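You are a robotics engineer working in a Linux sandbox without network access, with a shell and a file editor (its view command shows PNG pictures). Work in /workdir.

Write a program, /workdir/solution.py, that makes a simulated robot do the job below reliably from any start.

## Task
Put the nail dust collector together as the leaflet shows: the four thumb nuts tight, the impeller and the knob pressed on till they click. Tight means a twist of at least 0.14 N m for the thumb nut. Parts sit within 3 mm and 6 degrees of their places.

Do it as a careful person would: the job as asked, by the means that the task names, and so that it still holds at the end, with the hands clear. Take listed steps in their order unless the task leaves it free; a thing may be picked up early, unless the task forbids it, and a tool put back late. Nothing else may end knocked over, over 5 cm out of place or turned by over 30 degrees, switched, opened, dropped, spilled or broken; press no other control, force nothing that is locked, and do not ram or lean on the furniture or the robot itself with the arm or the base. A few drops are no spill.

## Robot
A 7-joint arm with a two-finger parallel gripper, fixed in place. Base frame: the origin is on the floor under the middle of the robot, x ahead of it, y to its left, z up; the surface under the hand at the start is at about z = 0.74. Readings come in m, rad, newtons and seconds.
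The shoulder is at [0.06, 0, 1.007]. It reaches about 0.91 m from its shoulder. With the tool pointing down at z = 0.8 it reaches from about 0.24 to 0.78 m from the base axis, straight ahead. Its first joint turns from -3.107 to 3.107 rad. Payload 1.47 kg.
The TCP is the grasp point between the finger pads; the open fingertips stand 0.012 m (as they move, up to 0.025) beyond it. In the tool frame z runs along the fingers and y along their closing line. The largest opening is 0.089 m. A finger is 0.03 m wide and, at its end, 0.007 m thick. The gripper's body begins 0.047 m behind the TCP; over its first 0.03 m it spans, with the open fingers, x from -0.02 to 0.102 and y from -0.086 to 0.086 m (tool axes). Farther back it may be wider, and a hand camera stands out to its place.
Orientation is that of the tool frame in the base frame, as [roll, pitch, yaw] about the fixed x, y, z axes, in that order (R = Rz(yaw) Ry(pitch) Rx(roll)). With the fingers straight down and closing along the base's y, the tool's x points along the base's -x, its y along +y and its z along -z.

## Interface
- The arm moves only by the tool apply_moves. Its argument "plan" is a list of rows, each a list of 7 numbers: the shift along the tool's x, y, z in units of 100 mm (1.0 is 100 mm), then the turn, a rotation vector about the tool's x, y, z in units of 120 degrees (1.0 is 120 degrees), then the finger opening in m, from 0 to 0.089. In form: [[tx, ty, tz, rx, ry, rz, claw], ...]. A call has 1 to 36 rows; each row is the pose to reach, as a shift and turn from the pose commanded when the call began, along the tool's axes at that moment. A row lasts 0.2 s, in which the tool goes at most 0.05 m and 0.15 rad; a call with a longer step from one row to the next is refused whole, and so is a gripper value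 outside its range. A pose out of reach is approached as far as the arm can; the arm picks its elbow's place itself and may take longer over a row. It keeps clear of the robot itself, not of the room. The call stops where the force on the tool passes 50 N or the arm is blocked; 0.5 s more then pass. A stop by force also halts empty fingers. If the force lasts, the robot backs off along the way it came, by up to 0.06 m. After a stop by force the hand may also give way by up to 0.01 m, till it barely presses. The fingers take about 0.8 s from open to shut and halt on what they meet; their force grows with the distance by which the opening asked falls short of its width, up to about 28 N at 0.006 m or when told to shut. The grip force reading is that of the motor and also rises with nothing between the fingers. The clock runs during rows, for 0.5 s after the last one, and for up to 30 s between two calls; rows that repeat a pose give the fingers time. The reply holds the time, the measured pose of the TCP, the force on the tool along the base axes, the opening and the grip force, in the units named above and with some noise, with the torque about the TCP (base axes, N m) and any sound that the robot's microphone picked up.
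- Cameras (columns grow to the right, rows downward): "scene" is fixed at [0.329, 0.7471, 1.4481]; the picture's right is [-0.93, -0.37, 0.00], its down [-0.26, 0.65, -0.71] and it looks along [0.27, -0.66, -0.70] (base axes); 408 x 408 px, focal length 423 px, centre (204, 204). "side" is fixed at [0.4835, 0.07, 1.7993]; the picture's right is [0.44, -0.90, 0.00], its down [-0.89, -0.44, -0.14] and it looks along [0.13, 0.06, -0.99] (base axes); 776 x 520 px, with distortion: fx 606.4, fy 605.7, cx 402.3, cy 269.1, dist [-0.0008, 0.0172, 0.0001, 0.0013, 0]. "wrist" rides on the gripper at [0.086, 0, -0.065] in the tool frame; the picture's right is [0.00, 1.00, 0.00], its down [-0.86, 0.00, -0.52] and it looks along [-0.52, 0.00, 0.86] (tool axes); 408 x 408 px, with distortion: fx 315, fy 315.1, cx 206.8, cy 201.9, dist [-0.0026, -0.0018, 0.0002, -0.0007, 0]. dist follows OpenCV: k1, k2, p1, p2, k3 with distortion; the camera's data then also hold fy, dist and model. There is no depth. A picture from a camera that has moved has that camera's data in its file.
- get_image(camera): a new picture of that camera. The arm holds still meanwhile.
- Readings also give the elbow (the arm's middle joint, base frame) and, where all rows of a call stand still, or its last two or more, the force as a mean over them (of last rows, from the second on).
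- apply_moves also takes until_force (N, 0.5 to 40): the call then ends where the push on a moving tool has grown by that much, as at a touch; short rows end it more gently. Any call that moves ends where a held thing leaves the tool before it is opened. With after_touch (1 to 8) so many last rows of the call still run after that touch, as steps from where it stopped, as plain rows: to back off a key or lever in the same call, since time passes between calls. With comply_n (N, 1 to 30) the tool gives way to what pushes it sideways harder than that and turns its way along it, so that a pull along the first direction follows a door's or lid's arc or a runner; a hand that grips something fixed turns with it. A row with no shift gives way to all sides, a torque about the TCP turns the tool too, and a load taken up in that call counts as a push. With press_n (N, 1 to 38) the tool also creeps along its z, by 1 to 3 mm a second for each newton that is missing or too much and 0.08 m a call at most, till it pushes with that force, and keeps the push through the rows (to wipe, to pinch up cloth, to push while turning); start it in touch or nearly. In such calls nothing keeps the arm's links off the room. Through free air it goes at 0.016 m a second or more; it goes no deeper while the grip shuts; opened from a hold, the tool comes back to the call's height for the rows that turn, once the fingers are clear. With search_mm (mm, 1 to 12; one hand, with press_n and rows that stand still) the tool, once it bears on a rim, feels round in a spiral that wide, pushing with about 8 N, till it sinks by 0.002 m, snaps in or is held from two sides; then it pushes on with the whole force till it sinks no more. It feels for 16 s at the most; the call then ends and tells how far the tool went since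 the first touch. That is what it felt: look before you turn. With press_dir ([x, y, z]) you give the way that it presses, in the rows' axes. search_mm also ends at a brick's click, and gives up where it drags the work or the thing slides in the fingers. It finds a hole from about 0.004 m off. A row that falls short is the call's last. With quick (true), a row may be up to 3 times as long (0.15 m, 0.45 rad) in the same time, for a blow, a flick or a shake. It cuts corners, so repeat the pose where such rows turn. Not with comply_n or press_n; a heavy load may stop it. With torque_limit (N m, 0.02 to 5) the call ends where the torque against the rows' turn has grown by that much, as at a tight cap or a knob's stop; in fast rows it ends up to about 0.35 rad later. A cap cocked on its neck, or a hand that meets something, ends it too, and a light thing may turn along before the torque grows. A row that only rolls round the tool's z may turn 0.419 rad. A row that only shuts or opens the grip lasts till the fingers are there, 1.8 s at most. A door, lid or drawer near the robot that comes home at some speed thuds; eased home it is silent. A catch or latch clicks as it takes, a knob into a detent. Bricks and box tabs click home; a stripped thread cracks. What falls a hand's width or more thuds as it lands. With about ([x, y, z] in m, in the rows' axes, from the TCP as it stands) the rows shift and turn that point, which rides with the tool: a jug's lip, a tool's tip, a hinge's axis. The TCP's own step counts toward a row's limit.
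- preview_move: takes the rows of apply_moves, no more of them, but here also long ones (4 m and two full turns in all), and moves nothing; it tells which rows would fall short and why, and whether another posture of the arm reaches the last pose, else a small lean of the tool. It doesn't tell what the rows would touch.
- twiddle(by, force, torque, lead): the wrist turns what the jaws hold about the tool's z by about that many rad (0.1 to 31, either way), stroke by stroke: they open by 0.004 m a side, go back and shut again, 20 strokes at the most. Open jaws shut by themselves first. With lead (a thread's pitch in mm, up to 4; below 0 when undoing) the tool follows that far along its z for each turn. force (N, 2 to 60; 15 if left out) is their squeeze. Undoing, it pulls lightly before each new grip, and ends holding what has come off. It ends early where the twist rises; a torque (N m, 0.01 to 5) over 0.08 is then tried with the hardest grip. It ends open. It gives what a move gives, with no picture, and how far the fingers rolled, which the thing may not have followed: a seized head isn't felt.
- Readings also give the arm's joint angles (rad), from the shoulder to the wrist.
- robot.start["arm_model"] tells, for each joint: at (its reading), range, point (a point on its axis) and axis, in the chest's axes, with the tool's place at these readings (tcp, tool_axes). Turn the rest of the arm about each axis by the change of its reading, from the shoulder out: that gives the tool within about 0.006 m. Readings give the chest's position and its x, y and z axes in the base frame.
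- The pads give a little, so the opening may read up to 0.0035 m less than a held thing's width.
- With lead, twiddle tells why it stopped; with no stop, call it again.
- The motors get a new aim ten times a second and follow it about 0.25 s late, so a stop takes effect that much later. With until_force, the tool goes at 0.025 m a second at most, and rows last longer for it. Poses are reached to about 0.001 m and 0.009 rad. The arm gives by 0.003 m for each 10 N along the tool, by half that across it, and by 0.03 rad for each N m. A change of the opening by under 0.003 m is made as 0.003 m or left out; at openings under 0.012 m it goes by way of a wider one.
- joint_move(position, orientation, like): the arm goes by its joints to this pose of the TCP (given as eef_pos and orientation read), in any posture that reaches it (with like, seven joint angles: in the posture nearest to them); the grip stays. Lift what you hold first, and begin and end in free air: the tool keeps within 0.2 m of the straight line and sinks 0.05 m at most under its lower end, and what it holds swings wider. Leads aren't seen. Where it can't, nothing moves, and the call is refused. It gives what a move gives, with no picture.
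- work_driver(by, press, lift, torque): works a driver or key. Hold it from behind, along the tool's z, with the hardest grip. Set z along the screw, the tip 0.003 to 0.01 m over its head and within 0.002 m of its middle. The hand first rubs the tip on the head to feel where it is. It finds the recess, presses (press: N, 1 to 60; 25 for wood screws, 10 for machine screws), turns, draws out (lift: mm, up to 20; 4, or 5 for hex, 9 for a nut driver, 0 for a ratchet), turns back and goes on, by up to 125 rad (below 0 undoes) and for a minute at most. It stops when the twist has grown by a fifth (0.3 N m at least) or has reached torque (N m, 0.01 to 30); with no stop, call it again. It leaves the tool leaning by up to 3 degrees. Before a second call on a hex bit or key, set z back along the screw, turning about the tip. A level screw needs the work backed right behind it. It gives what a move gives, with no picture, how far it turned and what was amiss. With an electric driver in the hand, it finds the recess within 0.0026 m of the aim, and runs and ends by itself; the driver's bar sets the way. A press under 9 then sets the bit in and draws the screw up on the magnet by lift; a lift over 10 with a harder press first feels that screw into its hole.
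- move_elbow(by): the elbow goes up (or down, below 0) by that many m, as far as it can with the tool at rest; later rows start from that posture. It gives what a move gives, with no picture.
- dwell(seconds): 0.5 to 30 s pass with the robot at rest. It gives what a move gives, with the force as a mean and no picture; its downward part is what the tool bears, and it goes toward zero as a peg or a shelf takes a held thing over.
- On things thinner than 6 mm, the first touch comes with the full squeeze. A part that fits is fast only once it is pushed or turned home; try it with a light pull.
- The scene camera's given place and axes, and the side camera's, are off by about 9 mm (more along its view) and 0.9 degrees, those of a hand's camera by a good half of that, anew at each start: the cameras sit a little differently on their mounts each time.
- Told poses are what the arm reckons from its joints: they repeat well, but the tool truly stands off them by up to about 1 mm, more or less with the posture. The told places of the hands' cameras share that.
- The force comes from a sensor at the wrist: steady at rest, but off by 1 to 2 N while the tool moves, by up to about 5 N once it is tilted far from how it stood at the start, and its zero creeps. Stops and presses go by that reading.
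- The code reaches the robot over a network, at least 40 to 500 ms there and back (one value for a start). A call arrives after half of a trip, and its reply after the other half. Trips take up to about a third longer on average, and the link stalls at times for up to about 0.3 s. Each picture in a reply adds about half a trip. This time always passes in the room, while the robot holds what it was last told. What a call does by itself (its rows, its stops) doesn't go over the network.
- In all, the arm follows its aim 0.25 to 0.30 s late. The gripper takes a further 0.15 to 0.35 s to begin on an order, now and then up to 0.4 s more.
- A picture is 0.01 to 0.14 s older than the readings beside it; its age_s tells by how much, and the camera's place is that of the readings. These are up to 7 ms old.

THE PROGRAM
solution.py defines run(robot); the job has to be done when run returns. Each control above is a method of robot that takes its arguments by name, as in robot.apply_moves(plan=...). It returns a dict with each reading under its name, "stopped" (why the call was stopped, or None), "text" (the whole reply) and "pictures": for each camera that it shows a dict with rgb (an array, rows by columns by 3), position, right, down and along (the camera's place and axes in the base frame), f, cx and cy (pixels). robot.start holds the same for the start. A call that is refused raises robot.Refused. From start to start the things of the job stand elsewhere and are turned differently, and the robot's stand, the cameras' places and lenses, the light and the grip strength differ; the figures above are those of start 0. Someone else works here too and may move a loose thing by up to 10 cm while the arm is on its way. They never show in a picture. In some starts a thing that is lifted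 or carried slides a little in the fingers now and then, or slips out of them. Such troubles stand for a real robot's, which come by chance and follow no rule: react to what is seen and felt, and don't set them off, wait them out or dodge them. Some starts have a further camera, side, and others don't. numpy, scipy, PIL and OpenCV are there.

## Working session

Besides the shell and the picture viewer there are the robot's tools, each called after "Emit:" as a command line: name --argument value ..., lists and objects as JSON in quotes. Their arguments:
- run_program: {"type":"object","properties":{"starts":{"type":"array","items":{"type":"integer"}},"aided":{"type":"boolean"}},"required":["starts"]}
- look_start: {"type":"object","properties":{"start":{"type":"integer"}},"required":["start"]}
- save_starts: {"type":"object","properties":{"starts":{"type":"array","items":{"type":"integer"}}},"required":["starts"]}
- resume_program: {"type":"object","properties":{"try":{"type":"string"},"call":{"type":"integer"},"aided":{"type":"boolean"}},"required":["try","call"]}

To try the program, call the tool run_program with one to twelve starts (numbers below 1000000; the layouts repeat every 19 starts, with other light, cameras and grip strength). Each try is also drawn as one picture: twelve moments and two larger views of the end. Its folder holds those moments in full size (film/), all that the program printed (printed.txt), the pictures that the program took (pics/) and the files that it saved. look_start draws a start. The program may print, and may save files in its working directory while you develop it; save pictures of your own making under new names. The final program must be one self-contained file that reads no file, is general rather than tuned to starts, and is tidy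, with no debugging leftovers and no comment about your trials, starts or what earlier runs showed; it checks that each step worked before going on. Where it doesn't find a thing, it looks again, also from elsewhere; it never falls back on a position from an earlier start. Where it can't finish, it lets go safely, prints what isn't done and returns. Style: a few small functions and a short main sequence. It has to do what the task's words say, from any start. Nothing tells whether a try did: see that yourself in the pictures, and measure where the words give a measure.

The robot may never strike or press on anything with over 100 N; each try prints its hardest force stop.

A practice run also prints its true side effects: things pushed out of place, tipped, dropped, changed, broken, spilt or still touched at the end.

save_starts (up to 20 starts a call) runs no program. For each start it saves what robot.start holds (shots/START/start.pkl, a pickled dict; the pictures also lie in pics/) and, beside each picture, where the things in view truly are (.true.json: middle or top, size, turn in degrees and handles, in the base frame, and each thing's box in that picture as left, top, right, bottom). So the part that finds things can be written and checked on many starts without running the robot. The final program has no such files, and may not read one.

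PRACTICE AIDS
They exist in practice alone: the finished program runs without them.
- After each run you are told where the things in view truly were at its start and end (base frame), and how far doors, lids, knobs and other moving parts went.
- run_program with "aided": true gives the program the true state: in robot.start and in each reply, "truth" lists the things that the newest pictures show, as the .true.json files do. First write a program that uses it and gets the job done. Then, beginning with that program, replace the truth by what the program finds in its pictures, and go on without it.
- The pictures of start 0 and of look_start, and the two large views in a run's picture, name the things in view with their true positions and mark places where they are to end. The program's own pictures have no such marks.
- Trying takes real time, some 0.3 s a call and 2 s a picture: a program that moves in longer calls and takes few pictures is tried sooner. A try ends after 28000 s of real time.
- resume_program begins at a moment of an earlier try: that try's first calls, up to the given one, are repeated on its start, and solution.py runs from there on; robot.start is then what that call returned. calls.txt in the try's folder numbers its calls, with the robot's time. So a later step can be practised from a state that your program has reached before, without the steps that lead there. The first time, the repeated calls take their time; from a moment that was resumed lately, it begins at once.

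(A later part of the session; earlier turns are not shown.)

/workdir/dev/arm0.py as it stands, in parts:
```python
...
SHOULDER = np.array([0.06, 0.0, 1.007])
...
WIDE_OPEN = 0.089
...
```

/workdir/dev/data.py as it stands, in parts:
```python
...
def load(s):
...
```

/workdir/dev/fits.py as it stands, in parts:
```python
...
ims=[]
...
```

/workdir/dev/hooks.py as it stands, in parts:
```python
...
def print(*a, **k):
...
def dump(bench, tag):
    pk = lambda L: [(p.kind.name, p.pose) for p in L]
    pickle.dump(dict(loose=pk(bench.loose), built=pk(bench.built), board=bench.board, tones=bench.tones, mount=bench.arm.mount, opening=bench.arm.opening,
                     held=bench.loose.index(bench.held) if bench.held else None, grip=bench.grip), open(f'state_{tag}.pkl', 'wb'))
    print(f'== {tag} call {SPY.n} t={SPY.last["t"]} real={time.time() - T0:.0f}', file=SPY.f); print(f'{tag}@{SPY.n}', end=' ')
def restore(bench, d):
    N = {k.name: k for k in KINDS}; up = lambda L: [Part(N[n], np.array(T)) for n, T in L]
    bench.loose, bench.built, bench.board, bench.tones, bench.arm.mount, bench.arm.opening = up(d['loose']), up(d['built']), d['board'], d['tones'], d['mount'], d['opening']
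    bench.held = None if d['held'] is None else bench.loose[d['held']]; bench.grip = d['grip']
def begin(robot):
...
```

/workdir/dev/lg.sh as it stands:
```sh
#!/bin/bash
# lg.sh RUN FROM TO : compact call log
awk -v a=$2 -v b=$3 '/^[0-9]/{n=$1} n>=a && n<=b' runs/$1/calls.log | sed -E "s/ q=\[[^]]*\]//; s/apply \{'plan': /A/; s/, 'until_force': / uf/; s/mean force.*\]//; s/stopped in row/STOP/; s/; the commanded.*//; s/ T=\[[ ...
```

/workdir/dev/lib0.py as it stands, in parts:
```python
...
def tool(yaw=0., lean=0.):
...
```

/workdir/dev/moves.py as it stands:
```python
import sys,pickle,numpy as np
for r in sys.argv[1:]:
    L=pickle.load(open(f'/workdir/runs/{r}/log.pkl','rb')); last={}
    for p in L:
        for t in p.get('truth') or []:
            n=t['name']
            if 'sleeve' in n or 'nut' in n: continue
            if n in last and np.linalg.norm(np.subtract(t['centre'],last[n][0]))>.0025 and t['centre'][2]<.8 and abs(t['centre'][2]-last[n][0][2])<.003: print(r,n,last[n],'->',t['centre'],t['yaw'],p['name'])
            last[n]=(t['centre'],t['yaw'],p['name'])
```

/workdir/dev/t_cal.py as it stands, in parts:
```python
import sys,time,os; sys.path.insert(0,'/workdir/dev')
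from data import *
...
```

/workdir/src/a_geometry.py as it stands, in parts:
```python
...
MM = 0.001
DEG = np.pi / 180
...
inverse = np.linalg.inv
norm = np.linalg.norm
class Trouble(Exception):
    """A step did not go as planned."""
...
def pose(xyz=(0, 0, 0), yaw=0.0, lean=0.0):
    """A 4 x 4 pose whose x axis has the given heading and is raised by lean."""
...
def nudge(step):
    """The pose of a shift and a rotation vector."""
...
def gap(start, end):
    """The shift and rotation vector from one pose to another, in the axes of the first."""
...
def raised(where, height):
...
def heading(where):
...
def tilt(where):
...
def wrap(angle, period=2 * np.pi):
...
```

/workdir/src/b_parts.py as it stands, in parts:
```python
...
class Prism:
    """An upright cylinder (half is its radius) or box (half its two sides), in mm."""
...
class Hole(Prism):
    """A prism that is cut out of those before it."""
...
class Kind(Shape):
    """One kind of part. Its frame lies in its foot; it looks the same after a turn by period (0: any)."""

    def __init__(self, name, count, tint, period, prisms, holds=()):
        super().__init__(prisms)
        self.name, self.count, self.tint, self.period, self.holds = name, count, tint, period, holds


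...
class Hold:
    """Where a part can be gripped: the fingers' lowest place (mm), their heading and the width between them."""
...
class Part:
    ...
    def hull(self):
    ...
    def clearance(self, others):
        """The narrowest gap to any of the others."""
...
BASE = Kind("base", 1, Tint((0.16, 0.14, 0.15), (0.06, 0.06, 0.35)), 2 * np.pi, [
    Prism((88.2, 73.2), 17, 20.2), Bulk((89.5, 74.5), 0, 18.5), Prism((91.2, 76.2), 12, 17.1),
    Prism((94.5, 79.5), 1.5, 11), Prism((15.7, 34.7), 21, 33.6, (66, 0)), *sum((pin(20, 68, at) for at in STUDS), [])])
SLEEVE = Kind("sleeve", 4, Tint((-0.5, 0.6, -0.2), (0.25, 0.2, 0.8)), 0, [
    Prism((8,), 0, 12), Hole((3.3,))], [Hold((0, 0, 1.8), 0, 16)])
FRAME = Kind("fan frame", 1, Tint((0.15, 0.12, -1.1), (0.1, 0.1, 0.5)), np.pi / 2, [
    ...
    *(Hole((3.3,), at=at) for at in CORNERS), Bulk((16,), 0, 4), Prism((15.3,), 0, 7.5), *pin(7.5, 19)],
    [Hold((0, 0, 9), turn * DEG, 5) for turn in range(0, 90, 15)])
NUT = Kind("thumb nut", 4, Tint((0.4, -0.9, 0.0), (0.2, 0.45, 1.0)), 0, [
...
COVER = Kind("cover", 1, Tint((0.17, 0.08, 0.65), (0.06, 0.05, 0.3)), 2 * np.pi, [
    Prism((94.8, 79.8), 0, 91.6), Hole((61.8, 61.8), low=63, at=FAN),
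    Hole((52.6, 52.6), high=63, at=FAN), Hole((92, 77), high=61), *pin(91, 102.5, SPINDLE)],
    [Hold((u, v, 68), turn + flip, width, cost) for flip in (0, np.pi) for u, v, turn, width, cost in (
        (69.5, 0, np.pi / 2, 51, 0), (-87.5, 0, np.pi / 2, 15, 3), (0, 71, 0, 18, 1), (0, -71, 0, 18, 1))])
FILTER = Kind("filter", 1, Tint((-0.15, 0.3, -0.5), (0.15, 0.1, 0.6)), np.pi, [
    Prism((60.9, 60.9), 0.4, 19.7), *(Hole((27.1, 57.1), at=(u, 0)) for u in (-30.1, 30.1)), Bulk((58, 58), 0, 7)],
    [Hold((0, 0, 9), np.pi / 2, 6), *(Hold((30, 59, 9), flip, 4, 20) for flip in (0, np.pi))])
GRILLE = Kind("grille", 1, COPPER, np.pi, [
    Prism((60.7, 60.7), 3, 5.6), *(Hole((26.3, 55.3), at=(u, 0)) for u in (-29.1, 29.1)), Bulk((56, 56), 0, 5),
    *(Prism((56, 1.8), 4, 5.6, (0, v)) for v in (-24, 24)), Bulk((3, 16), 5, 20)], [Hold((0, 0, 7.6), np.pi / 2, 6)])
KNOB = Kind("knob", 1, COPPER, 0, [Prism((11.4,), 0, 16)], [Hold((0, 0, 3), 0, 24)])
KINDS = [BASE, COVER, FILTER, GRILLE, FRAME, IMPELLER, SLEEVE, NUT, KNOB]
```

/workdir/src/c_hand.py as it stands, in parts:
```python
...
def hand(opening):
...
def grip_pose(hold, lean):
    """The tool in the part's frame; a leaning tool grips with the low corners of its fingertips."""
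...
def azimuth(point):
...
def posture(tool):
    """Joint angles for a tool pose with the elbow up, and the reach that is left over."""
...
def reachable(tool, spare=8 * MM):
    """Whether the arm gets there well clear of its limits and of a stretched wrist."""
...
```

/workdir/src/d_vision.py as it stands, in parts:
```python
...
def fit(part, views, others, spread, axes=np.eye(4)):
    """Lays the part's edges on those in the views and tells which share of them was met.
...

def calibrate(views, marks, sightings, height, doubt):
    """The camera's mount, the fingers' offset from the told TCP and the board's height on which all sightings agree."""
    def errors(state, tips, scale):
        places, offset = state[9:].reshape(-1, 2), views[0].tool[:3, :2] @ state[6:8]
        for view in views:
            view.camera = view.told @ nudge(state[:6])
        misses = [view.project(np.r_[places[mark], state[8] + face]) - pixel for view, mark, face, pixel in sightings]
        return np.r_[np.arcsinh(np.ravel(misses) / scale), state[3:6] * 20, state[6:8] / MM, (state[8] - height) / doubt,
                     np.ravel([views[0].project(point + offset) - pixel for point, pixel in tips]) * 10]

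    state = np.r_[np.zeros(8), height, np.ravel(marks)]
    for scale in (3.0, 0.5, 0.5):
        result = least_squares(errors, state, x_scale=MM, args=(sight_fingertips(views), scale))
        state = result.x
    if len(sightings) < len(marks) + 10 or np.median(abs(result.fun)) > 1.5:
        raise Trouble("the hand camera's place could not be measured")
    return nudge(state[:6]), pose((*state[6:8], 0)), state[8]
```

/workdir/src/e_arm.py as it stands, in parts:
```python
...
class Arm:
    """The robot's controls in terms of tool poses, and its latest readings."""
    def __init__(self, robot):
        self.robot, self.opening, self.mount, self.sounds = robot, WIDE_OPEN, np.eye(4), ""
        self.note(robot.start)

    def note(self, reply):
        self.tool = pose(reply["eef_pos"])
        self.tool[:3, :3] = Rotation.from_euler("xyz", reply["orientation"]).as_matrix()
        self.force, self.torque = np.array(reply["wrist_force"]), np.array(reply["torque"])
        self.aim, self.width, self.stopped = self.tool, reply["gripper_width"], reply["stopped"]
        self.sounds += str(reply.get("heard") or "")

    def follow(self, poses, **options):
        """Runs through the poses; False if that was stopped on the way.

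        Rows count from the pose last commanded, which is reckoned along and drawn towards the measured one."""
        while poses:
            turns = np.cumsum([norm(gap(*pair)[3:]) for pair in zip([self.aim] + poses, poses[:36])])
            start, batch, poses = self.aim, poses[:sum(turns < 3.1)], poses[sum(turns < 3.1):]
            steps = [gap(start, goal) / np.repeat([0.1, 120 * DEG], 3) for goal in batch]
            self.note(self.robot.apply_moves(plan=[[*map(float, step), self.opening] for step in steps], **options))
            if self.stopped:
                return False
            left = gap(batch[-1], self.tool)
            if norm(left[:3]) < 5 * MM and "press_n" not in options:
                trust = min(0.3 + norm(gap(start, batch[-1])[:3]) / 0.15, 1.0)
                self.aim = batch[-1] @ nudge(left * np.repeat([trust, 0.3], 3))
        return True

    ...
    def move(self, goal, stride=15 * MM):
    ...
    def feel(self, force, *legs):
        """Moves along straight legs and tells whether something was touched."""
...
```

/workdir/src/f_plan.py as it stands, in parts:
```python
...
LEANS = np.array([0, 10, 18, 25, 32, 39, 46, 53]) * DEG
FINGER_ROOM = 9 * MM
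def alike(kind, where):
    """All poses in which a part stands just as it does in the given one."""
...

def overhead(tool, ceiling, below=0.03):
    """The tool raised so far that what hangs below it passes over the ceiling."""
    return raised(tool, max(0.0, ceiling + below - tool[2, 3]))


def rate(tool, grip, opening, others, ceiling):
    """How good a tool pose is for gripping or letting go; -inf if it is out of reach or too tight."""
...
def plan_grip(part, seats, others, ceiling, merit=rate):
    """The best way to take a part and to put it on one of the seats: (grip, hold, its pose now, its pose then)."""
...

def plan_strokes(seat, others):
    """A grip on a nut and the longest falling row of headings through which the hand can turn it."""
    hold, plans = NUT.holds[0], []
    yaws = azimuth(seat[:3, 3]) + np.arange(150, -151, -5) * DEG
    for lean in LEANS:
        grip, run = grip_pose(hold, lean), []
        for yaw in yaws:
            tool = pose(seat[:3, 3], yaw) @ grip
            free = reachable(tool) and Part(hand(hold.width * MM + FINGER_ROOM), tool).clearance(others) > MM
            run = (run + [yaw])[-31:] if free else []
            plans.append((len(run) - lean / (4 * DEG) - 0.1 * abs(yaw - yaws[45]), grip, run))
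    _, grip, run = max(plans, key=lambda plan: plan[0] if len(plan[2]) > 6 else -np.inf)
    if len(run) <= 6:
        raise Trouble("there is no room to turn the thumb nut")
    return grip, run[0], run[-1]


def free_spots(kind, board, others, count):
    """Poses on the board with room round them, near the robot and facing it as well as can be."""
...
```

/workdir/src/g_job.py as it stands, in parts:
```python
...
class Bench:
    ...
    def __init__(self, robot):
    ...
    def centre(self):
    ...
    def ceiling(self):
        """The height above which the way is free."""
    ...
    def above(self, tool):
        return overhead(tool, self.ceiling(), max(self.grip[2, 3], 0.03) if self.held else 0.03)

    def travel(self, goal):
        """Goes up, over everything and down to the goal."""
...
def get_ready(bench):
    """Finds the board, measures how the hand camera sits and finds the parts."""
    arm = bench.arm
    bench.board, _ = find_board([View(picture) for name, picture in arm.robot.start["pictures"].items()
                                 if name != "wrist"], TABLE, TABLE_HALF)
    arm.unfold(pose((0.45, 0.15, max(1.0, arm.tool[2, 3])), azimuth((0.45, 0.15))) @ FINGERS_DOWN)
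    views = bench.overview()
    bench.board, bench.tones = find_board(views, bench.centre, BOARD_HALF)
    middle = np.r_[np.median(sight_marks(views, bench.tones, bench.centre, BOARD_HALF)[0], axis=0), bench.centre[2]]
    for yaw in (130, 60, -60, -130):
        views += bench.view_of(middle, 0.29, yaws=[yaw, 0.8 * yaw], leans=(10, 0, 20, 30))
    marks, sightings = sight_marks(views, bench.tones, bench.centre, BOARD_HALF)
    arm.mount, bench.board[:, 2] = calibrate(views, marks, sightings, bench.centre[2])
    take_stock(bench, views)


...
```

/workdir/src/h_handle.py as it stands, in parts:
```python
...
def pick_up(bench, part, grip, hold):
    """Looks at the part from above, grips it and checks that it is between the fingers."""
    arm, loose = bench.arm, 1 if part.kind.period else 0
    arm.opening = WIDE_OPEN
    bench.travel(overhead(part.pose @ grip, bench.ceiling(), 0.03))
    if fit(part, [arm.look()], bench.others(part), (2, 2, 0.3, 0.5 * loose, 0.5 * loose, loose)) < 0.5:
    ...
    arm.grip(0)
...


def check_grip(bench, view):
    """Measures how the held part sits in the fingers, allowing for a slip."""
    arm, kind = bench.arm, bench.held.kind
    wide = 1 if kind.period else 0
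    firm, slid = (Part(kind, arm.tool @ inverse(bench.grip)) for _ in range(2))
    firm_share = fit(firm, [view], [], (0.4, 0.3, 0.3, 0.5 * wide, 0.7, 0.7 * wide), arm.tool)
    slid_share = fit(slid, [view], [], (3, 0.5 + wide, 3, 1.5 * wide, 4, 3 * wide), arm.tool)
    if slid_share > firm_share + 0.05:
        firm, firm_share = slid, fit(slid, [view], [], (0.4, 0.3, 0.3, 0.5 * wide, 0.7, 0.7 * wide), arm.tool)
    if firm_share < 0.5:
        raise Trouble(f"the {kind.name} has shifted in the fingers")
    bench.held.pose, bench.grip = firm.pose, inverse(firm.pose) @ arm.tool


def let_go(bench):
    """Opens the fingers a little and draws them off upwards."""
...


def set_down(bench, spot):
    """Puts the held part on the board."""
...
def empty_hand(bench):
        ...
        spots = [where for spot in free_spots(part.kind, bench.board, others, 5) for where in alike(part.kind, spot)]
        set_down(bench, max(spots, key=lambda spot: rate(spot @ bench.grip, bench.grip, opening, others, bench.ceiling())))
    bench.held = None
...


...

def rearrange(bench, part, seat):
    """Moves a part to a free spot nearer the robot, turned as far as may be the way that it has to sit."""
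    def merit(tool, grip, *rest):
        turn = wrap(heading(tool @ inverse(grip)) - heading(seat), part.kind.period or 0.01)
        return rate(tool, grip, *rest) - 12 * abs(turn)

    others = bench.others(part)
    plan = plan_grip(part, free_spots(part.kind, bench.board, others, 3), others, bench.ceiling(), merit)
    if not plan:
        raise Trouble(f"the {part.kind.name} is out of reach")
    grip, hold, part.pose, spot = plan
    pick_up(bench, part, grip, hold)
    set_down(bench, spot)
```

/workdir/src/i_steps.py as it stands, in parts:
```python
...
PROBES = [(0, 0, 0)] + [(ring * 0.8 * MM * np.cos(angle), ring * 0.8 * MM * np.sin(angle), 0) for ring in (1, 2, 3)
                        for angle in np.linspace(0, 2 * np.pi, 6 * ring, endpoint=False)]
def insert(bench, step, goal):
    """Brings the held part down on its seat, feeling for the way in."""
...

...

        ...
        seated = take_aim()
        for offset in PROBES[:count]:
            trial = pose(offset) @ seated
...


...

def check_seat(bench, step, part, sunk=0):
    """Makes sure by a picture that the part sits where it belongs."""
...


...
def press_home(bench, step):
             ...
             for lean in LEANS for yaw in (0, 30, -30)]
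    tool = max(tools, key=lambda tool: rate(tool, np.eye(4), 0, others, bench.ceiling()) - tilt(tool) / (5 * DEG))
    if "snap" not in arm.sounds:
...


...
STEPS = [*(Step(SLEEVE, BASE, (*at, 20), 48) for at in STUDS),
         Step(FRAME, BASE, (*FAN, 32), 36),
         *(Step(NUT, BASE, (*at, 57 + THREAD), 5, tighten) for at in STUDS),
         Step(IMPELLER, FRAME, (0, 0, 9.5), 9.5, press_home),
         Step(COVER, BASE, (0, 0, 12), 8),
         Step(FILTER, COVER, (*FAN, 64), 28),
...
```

```bash
cd /workdir && dev/lg.sh 017_start2 100 115 | grep -E "fit#.*impel"; rm -f v/a.png; python dev/fits.py runs/017_start2 "[27,28,29]" 3 1.3
```

```text
   fit#27 impel 1.00 d=[0.1,0.1,-0.0] r=[0.0,0.0,0.0] at=[0.5939,0.4578,0.7615] truth[0.593,0.457,0.761] y-90.0 t0
   fit#28 impel 0.88 d=[-0.2,-0.3,0.1] r=[0.0,0.6,-0.0] at=[0.7693,0.321,0.8763] truth[0.769,0.32,0.876] y-60.0 t0
   fit#28 impel 1.00 d=[-0.5,-0.5,0.5] r=[0.0,1.9,-0.0] at=[0.769,0.3211,0.8758] truth[0.769,0.32,0.876] y-60.0 t0
   fit#28 impel 1.00 d=[0.0,-0.0,0.0] r=[0.0,0.0,-0.0] at=[0.769,0.3211,0.8758] truth[0.769,0.32,0.876] y-60.0 t0
   fit#29 impel 0.80 d=[0.0,0.2,0.1] r=[-0.0,0.1,0.0] at=[0.7694,0.3208,0.8227] truth[0.769,0.32,0.823] y-60.0 t2
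   fit#29 impel 0.88 d=[-0.8,0.3,0.8] r=[-0.0,2.3,-0.0] at=[0.7689,0.3204,0.8218] truth[0.769,0.32,0.823] y-60.0 t2
   fit#29 impel 0.80 d=[-0.0,0.0,0.0] r=[-0.0,0.0,-0.0] at=[0.7689,0.3204,0.8218] truth[0.769,0.32,0.823] y-60.0 t2
   fit#30 impel 0.86 d=[1.6,0.2,-2.2] r=[0.0,0.0,0.0] at=[0.7687,0.3207,0.8027] truth[0.768,0.321,0.803] y-60.0 t0
```

View /workdir/v/a.png

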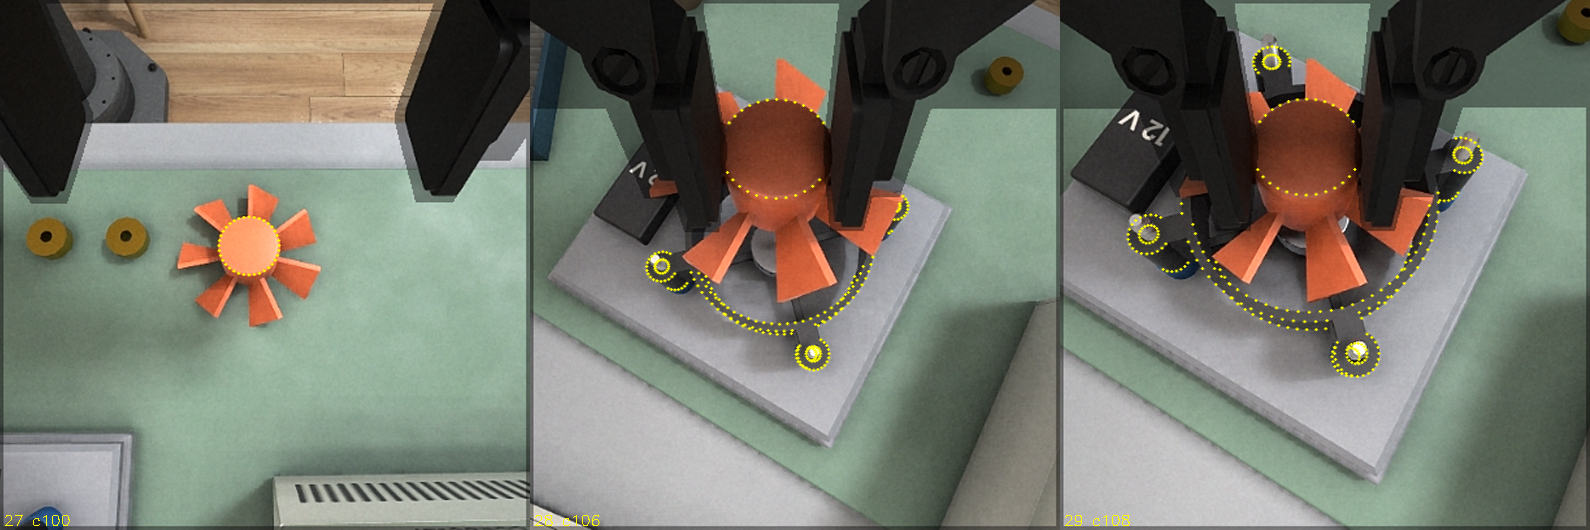

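```bash
cd /workdir
sed -i "s/t\['yaw'\],p\['name'\])/t.get('yaw'),p['name'])/g" dev/moves.py
python - <<'EOF'
p='/workdir/src/b_parts.py'; s=open(p).read()
s=s.replace("Prism((8,), 0, 12), Hole((3.3,))], [Hold((0, 0, 1.8), 0, 16)])","Prism((7.7,), 0, 12), Hole((3.3,))], [Hold((0, 0, 1.8), 0, 16)])")
open(p,'w').write(s)

p='/workdir/src/e_arm.py'; s=open(p).read()
s=s.replace('''        self.robot, self.opening, self.mount, self.sounds = robot, WIDE_OPEN, np.eye(4), ""
''','''        self.robot, self.opening, self.sounds = robot, WIDE_OPEN, ""
        self.mount, self.offset = np.eye(4), np.eye(4)
''')
s=s.replace('''        self.tool = pose(reply["eef_pos"])
        self.tool[:3, :3] = Rotation.from_euler("xyz", reply["orientation"]).as_matrix()
        self.force, self.torque = np.array(reply["wrist_force"]), np.array(reply["torque"])
        self.aim, self.width, self.stopped = self.tool, reply["gripper_width"], reply["stopped"]
''','''        told = nudge(np.r_[reply["eef_pos"], Rotation.from_euler("xyz", reply["orientation"]).as_rotvec()])
        self.tool = self.aim = told @ self.offset
        self.force, self.width, self.stopped = np.array(reply["wrist_force"]), reply["gripper_width"], reply["stopped"]
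''')
s=s.replace("            steps = [gap(start, goal) / np.repeat([0.1, 120 * DEG], 3) for goal in batch]\n",
"            steps = [gap(start @ back, goal @ back) / np.repeat([0.1, 120 * DEG], 3) for goal in batch]\n")
s=s.replace("        while poses:\n","        back = inverse(self.offset)\n        while poses:\n")
open(p,'w').write(s)

p='/workdir/src/g_job.py'; s=open(p).read()
s=s.replace("    arm.mount, bench.board[:, 2] = calibrate(views, marks, sightings, bench.centre[2])\n",
"    arm.mount, arm.offset, bench.board[:, 2] = calibrate(views, marks, sightings, bench.centre[2])\n    arm.tool = arm.aim = arm.tool @ arm.offset\n")
open(p,'w').write(s)
p='/workdir/src/d_vision.py'; s=open(p).read()
s=s.replace("def calibrate(views, marks, sightings, height, doubt):","def calibrate(views, marks, sightings, height):").replace("(state[8] - height) / doubt","(state[8] - height) * 50")
open(p,'w').write(s)

p='/workdir/src/h_handle.py'; s=open(p).read()
a=s.index('def check_grip'); b=s.index('def let_go')
s=s[:a]+'''def check_grip(bench, view):
    """Measures how the held part sits in the fingers; a slip is believed only if the picture clearly shows it."""
    arm, kind = bench.arm, bench.held.kind
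    turns, found, best = 1 if kind.period else 0, None, 0.35
    for slide, twist in ((0.4, 0.7 * turns), (2.5, 1.5 * turns), (4, 7)):
        part = Part(kind, arm.tool @ inverse(bench.grip))
        share = fit(part, [view], [], (slide, 0.3 + turns * slide / 4, slide, turns * twist / 2, twist, turns * twist), arm.tool)
        if share > best + 0.15:
            found, best = part, share
    if not found:
        raise Trouble(f"the {kind.name} has shifted in the fingers")
    bench.held.pose, bench.grip = found.pose, inverse(found.pose) @ arm.tool


'''+s[b:]
open(p,'w').write(s)

p='/workdir/src/i_steps.py'; s=open(p).read()
a=s.index('        for offset in PROBES[:count]'); b=s.index('def check_seat')
s=s[:a]+'''        if any(lower(bench, pose(offset) @ seated, entry) for offset in PROBES[:count]):
            return
        arm.move(raised(arm.aim, seated[2, 3] + entry + 10 * MM - arm.aim[2, 3]), 4 * MM)
    raise Trouble(f"the {step.kind.name} does not go on")


def lower(bench, seated, entry):
    """Lowers the held part, slowly where it may be caught; tells whether it came to rest on its seat."""
    arm = bench.arm

    def height():
        return arm.tool[2, 3] - seated[2, 3]

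    arm.feel(3, (raised(arm.aim, max(entry + 1.5 * MM - height(), 0)), 2 * MM), (raised(seated, entry + 1.5 * MM), 3 * MM),
             (raised(seated, entry - 4.5 * MM), 0.75 * MM), (raised(seated, min(2 * MM, entry - 4.5 * MM)), 3 * MM),
             (raised(seated, -4 * MM), 0.75 * MM))
    for force in (5, 8):
        if 1.5 * MM < height() < entry - 2.5 * MM:
            arm.feel(force, (raised(seated, -4 * MM), 1.5 * MM))
    if arm.width < 2 * MM:
        raise Trouble(f"the {bench.held.kind.name} has slipped out")
    return height() < 2.5 * MM


'''+s[b:]
open(p,'w').write(s)
p='/workdir/dev/hooks.py'; s=open(p).read()
s=s.replace("mount=bench.arm.mount,","mount=bench.arm.mount, offset=bench.arm.offset,")
s=s.replace("    bench.held = None if d['held']","    a = bench.arm; a.offset = d.get('offset', np.eye(4)); a.tool = a.aim = a.tool @ a.offset\n    bench.held = None if d['held']")
open(p,'w').write(s)
EOF
cat > /tmp/q9.py <<'EOF'
import sys,time; sys.path.insert(0,'/workdir/dev')
from data import *
N={k.name:k for k in KINDS}
for s in (2,3,9,5,10,14):
    d=pickle.load(open(f'/workdir/runs/017_start{s}/state_r.pkl','rb')); base=Part(BASE,d['built'][0][1])
    loose=[Part(N[n],T) for n,T in d['loose'] if N[n] in (COVER,FILTER,GRILLE,KNOB)]
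    built=[base]+[Part(st.kind,base.pose@pose(np.multiply(st.seat,MM))) for st in STEPS[:9]]
    cov=loose[0]; others=built+loose[1:]; seat=base.pose@pose((0,0,.012)); o=f'{s} r={norm((cov.middle-SHOULDER)[:2]):.3f} yaw={heading(cov.pose)/DEG:.0f}'
    for it in range(4):
        ceil=cov.hull[:,2].max()+.012; t=time.time()
        p=plan_grip(cov,[seat],others,ceil)
        if p: o+=f' direct h{COVER.holds.index(p[1])} lean {tilt(p[0])/DEG:.0f}'; break
        def merit(tool, grip, *rest): return rate(tool, grip, *rest) - 12 * abs(wrap(heading(tool @ inverse(grip)) - heading(seat)))
        sp=free_spots(COVER,d['board'],others,3); p=plan_grip(cov,sp,others,ceil,merit)
        if not p: o+=f' FAIL spots {len(sp)}'; break
        cov.pose=p[3]; o+=f' via h{COVER.holds.index(p[1])} lean {tilt(p[0])/DEG:.0f} -> {np.round(p[3][:2,3],2)} {heading(p[3])/DEG:.0f} ({len(sp)},{time.time()-t:.0f}s)'
    print(o)
EOF
python /tmp/q9.py
```

```text
2 r=0.897 yaw=-90 via h0 lean 53 -> [0.65 0.52] -90 (12,3s) direct h0 lean 18
3 r=0.861 yaw=180 via h6 lean 46 -> [0.62 0.43] -90 (12,3s) direct h0 lean 0
9 r=0.842 yaw=83 via h2 lean 32 -> [0.61 0.45] 0 (18,2s) direct h3 lean 0
5 r=0.784 yaw=79 via h2 lean 18 -> [0.62 0.41] 0 (14,2s) direct h3 lean 0
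10 r=0.735 yaw=-171 direct h0 lean 0
14 r=0.849 yaw=98 via h5 lean 32 -> [0.58 0.45] 180 (8,2s) direct h0 lean 0
```

```bash
cd /workdir && python - <<'EOF'
p='/workdir/src/b_parts.py'; s=open(p).read()
s=s.replace('''    def __init__(self, name, count, tint, period, prisms, holds=()):
        super().__init__(prisms)
        self.name, self.count, self.tint, self.period, self.holds = name, count, tint, period, holds
''','''    def __init__(self, name, count, tint, period, prisms, holds=(), handles=()):
        super().__init__(prisms)
        self.name, self.count, self.tint, self.period = name, count, tint, period
        self.holds, self.handles = holds, [*holds, *handles]
''')
s=s.replace('''"""One kind of part. Its frame lies in its foot; it looks the same after a turn by period (0: any)."""''','''"""One kind of part, with its frame in its foot. It looks the same after a turn by period (0: any).

    It is lifted by its holds and may be dragged by its handles."""''')
s=s.replace("for turn in range(0, 90, 15)])","for turn in range(0, 90, 15)],\n    [Hold((43.2, 0, 7), side * np.pi / 2, 6) for side in (-1, 1)])")
s=s.replace("(0, 71, 0, 18, 1), (0, -71, 0, 18, 1))])","""(0, 71, 0, 18, 1), (0, -71, 0, 18, 1))],
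    [Hold((u, side * v, 76), turn + flip, width) for flip in (0, np.pi) for side in (-1, 1) for u, v, turn, width in (
        (69.5, 30, np.pi / 2, 51), (-87.5, 30, np.pi / 2, 15), (12, 71, 0, 18), (-48, 71, 0, 18))])""")
open(p,'w').write(s)

p='/workdir/src/f_plan.py'; s=open(p).read()
a=s.index('def overhead'); b=s.index('def plan_strokes')
s=s[:a]+'''def overhead(tool, ceiling, below=0.0):
    """The tool raised so far that the fingers, and what hangs below the TCP, pass over the ceiling."""
    return raised(tool, max(0.0, ceiling + max(below, 0.03) - tool[2, 3]))


def rate(tool, opening, others, ceiling, below=0.0):
    """How good a tool pose is for gripping or letting go; -inf if it is out of reach or too tight."""
    if not (reachable(tool) and reachable(overhead(tool, ceiling, below), 4 * MM)):
        return -np.inf
    room = [Part(hand(opening), raised(tool, height * MM)).clearance(others) for height in (0, 5, 25)]
    if min(room) < 1.0 * MM:
        return -np.inf
    joints, left = posture(tool)
    return min(*room[1:], 6 * MM) / MM + min(left, 30 * MM) / (8 * MM) + 3 * min(joints[5], 0.7) - 0.4 * abs(joints[6])


def plan_grip(part, seats, others, ceiling, cost=lambda where: 0.0):
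    """The best way to take a part and to put it on one of the seats: (grip, hold, its pose now, its pose then).

    With no seats it is only to be dragged."""
    best, best_score = None, -np.inf
    for lean, hold in product(LEANS, part.kind.holds if seats else part.kind.handles):
        bonus = -hold.cost - lean / (5 * DEG)
        if bonus + 24 < best_score:
            continue
        grip, opening = grip_pose(hold, lean), hold.width * MM + FINGER_ROOM

        def merit(where):
            return rate(where @ grip, opening, others, ceiling, grip[2, 3] if seats else 0.0)

        now = max(alike(part.kind, part.pose), key=merit)
        if merit(now) > -np.inf:
            then = max([where for seat in seats for where in alike(part.kind, seat)] or [now],
                       key=lambda where: merit(where) - cost(where))
            if (score := merit(now) + merit(then) - cost(then) + bonus) > best_score:
                best, best_score = (grip, hold, now, then), score
    return best


'''+s[b:]
open(p,'w').write(s)

p='/workdir/src/g_job.py'; s=open(p).read()
s=s.replace("return overhead(tool, self.ceiling(), max(self.grip[2, 3], 0.03) if self.held else 0.03)","return overhead(tool, self.ceiling(), self.grip[2, 3] if self.held else 0.0)")
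open(p,'w').write(s)

p='/workdir/src/h_handle.py'; s=open(p).read()
s=s.replace("    bench.travel(overhead(part.pose @ grip, bench.ceiling(), 0.03))","    bench.travel(bench.above(part.pose @ grip))")
s=s.replace("rate(spot @ bench.grip, bench.grip, opening, others, bench.ceiling())","rate(spot @ bench.grip, opening, others, bench.ceiling())")
a=s.index('def rearrange')
s=s[:a]+'''def rearrange(bench, part, seat):
    """Moves a part to a free spot nearer the robot, turned as far as may be the way that it has to sit."""
    def cost(where):
        return 12 * abs(wrap(heading(where) - heading(seat), part.kind.period or 0.01))

    others = bench.others(part)
    spots = free_spots(part.kind, bench.board, others, 3)
    plan = plan_grip(part, spots, others, bench.ceiling(), cost) if spots else None
    if not plan or tilt(plan[0]) > 42 * DEG:
        return drag(bench, part)
    grip, hold, part.pose, spot = plan
    pick_up(bench, part, grip, hold)
    set_down(bench, spot)


def drag(bench, part):
    """Slides a part that is too far off to be lifted some way towards the robot."""
    others = bench.others(part)
    plan = plan_grip(part, [], others, bench.ceiling())
    if not plan:
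        raise Trouble(f"the {part.kind.name} is out of reach")
    grip, hold, part.pose, _ = plan
    shifts = [pose(-length * pose(yaw=azimuth(part.middle) + turn * DEG)[:3, 0])
              for length in (0.09, 0.05) for turn in (0, -20, 20, -40, 40)]
    shift = max(shifts, key=lambda shift: min(Part(part.kind, shift @ part.pose).clearance(others), 8 * MM))
    pick_up(bench, part, grip, hold)
    bench.arm.feel(8, (shift @ bench.arm.aim, 5 * MM))
    let_go(bench)
'''
open(p,'w').write(s)
p='/workdir/src/i_steps.py'; s=open(p).read()
s=s.replace("rate(tool, np.eye(4), 0, others, bench.ceiling())","rate(tool, 0, others, bench.ceiling())")
open(p,'w').write(s)
EOF
cat > /tmp/q9.py <<'EOF'
import sys,time; sys.path.insert(0,'/workdir/dev')
from data import *
N={k.name:k for k in KINDS}
for s,dx,dy in ((2,0,0),(2,.013,.028),(2,.04,.04),(2,.06,.05),(3,0,0),(3,.04,.03),(9,.04,.03),(9,.08,.05)):
    d=pickle.load(open(f'/workdir/runs/017_start{s}/state_r.pkl','rb')); base=Part(BASE,d['built'][0][1])
    loose=[Part(N[n],T) for n,T in d['loose'] if N[n] in (COVER,FILTER,GRILLE,KNOB)]
    built=[base]+[Part(st.kind,base.pose@pose(np.multiply(st.seat,MM))) for st in STEPS[:9]]
    cov=loose[0]; cov.pose=pose((dx,dy,0))@cov.pose; others=built+loose[1:]; o=f'{s} r={norm((cov.middle-SHOULDER)[:2]):.3f} yaw={heading(cov.pose)/DEG:.0f}'
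    p=plan_grip(cov,[],others,cov.hull[:,2].max()+.012); print(o,p and (p[1],round(tilt(p[0])/DEG)))
EOF
python /tmp/q9.py
```

```text
2 r=0.897 yaw=-90 (Hold(place=(69.5, -30, 76), turn=1.5707963267948966, width=51, cost=0.0), 53)
2 r=0.925 yaw=-90 None
2 r=0.953 yaw=-90 None
2 r=0.975 yaw=-90 None
3 r=0.861 yaw=180 (Hold(place=(12, 71, 76), turn=3.141592653589793, width=18, cost=0.0), 46)
3 r=0.911 yaw=180 None
9 r=0.892 yaw=83 (Hold(place=(-87.5, 30, 76), turn=4.71238898038469, width=15, cost=0.0), 46)
9 r=0.936 yaw=83 None
```

```bash
cd /workdir && ls && wc -l src/*.py dev/*.py && cat dev/build.sh
```

```text
__pycache__
dev
pics
runs
shots
solution.py
src
start0
v
   73 src/a_geometry.py
  162 src/b_parts.py
   70 src/c_hand.py
  220 src/d_vision.py
   99 src/e_arm.py
   92 src/f_plan.py
  120 src/g_job.py
  111 src/h_handle.py
  163 src/i_steps.py
   37 dev/arm0.py
   42 dev/cal0.py
   33 dev/data.py
   11 dev/fits.py
   68 dev/hooks.py
   14 dev/layouts.py
   57 dev/lib0.py
    6 dev/m1.py
   15 dev/m2.py
    4 dev/m3.py
    5 dev/m4.py
   10 dev/m5.py
    3 dev/m6.py
    9 dev/moves.py
   19 dev/ortho.py
   40 dev/rims.py
   38 dev/rims2.py
   12 dev/sheet.py
   20 dev/t_cal.py
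   19 dev/t_detect.py
   27 dev/t_plan.py
 1599 total
#!/bin/bash
# build.sh            -> final solution.py
# build.sh MAIN [STATE.pkl] -> dev build with hooks (STATE embedded)
cd /workdir
if [ -z "$1" ]; then cat src/*.py > solution.py; else
cat src/*.py dev/hooks.py $1 > solution.py
if [ -n "$2" ]; then python -c "print('STATE = pickle.loads(%r)' % open('$2','rb').read())" >> solution.py; fi
fi
python -m py_compile solution.py && wc -l solution.py
```

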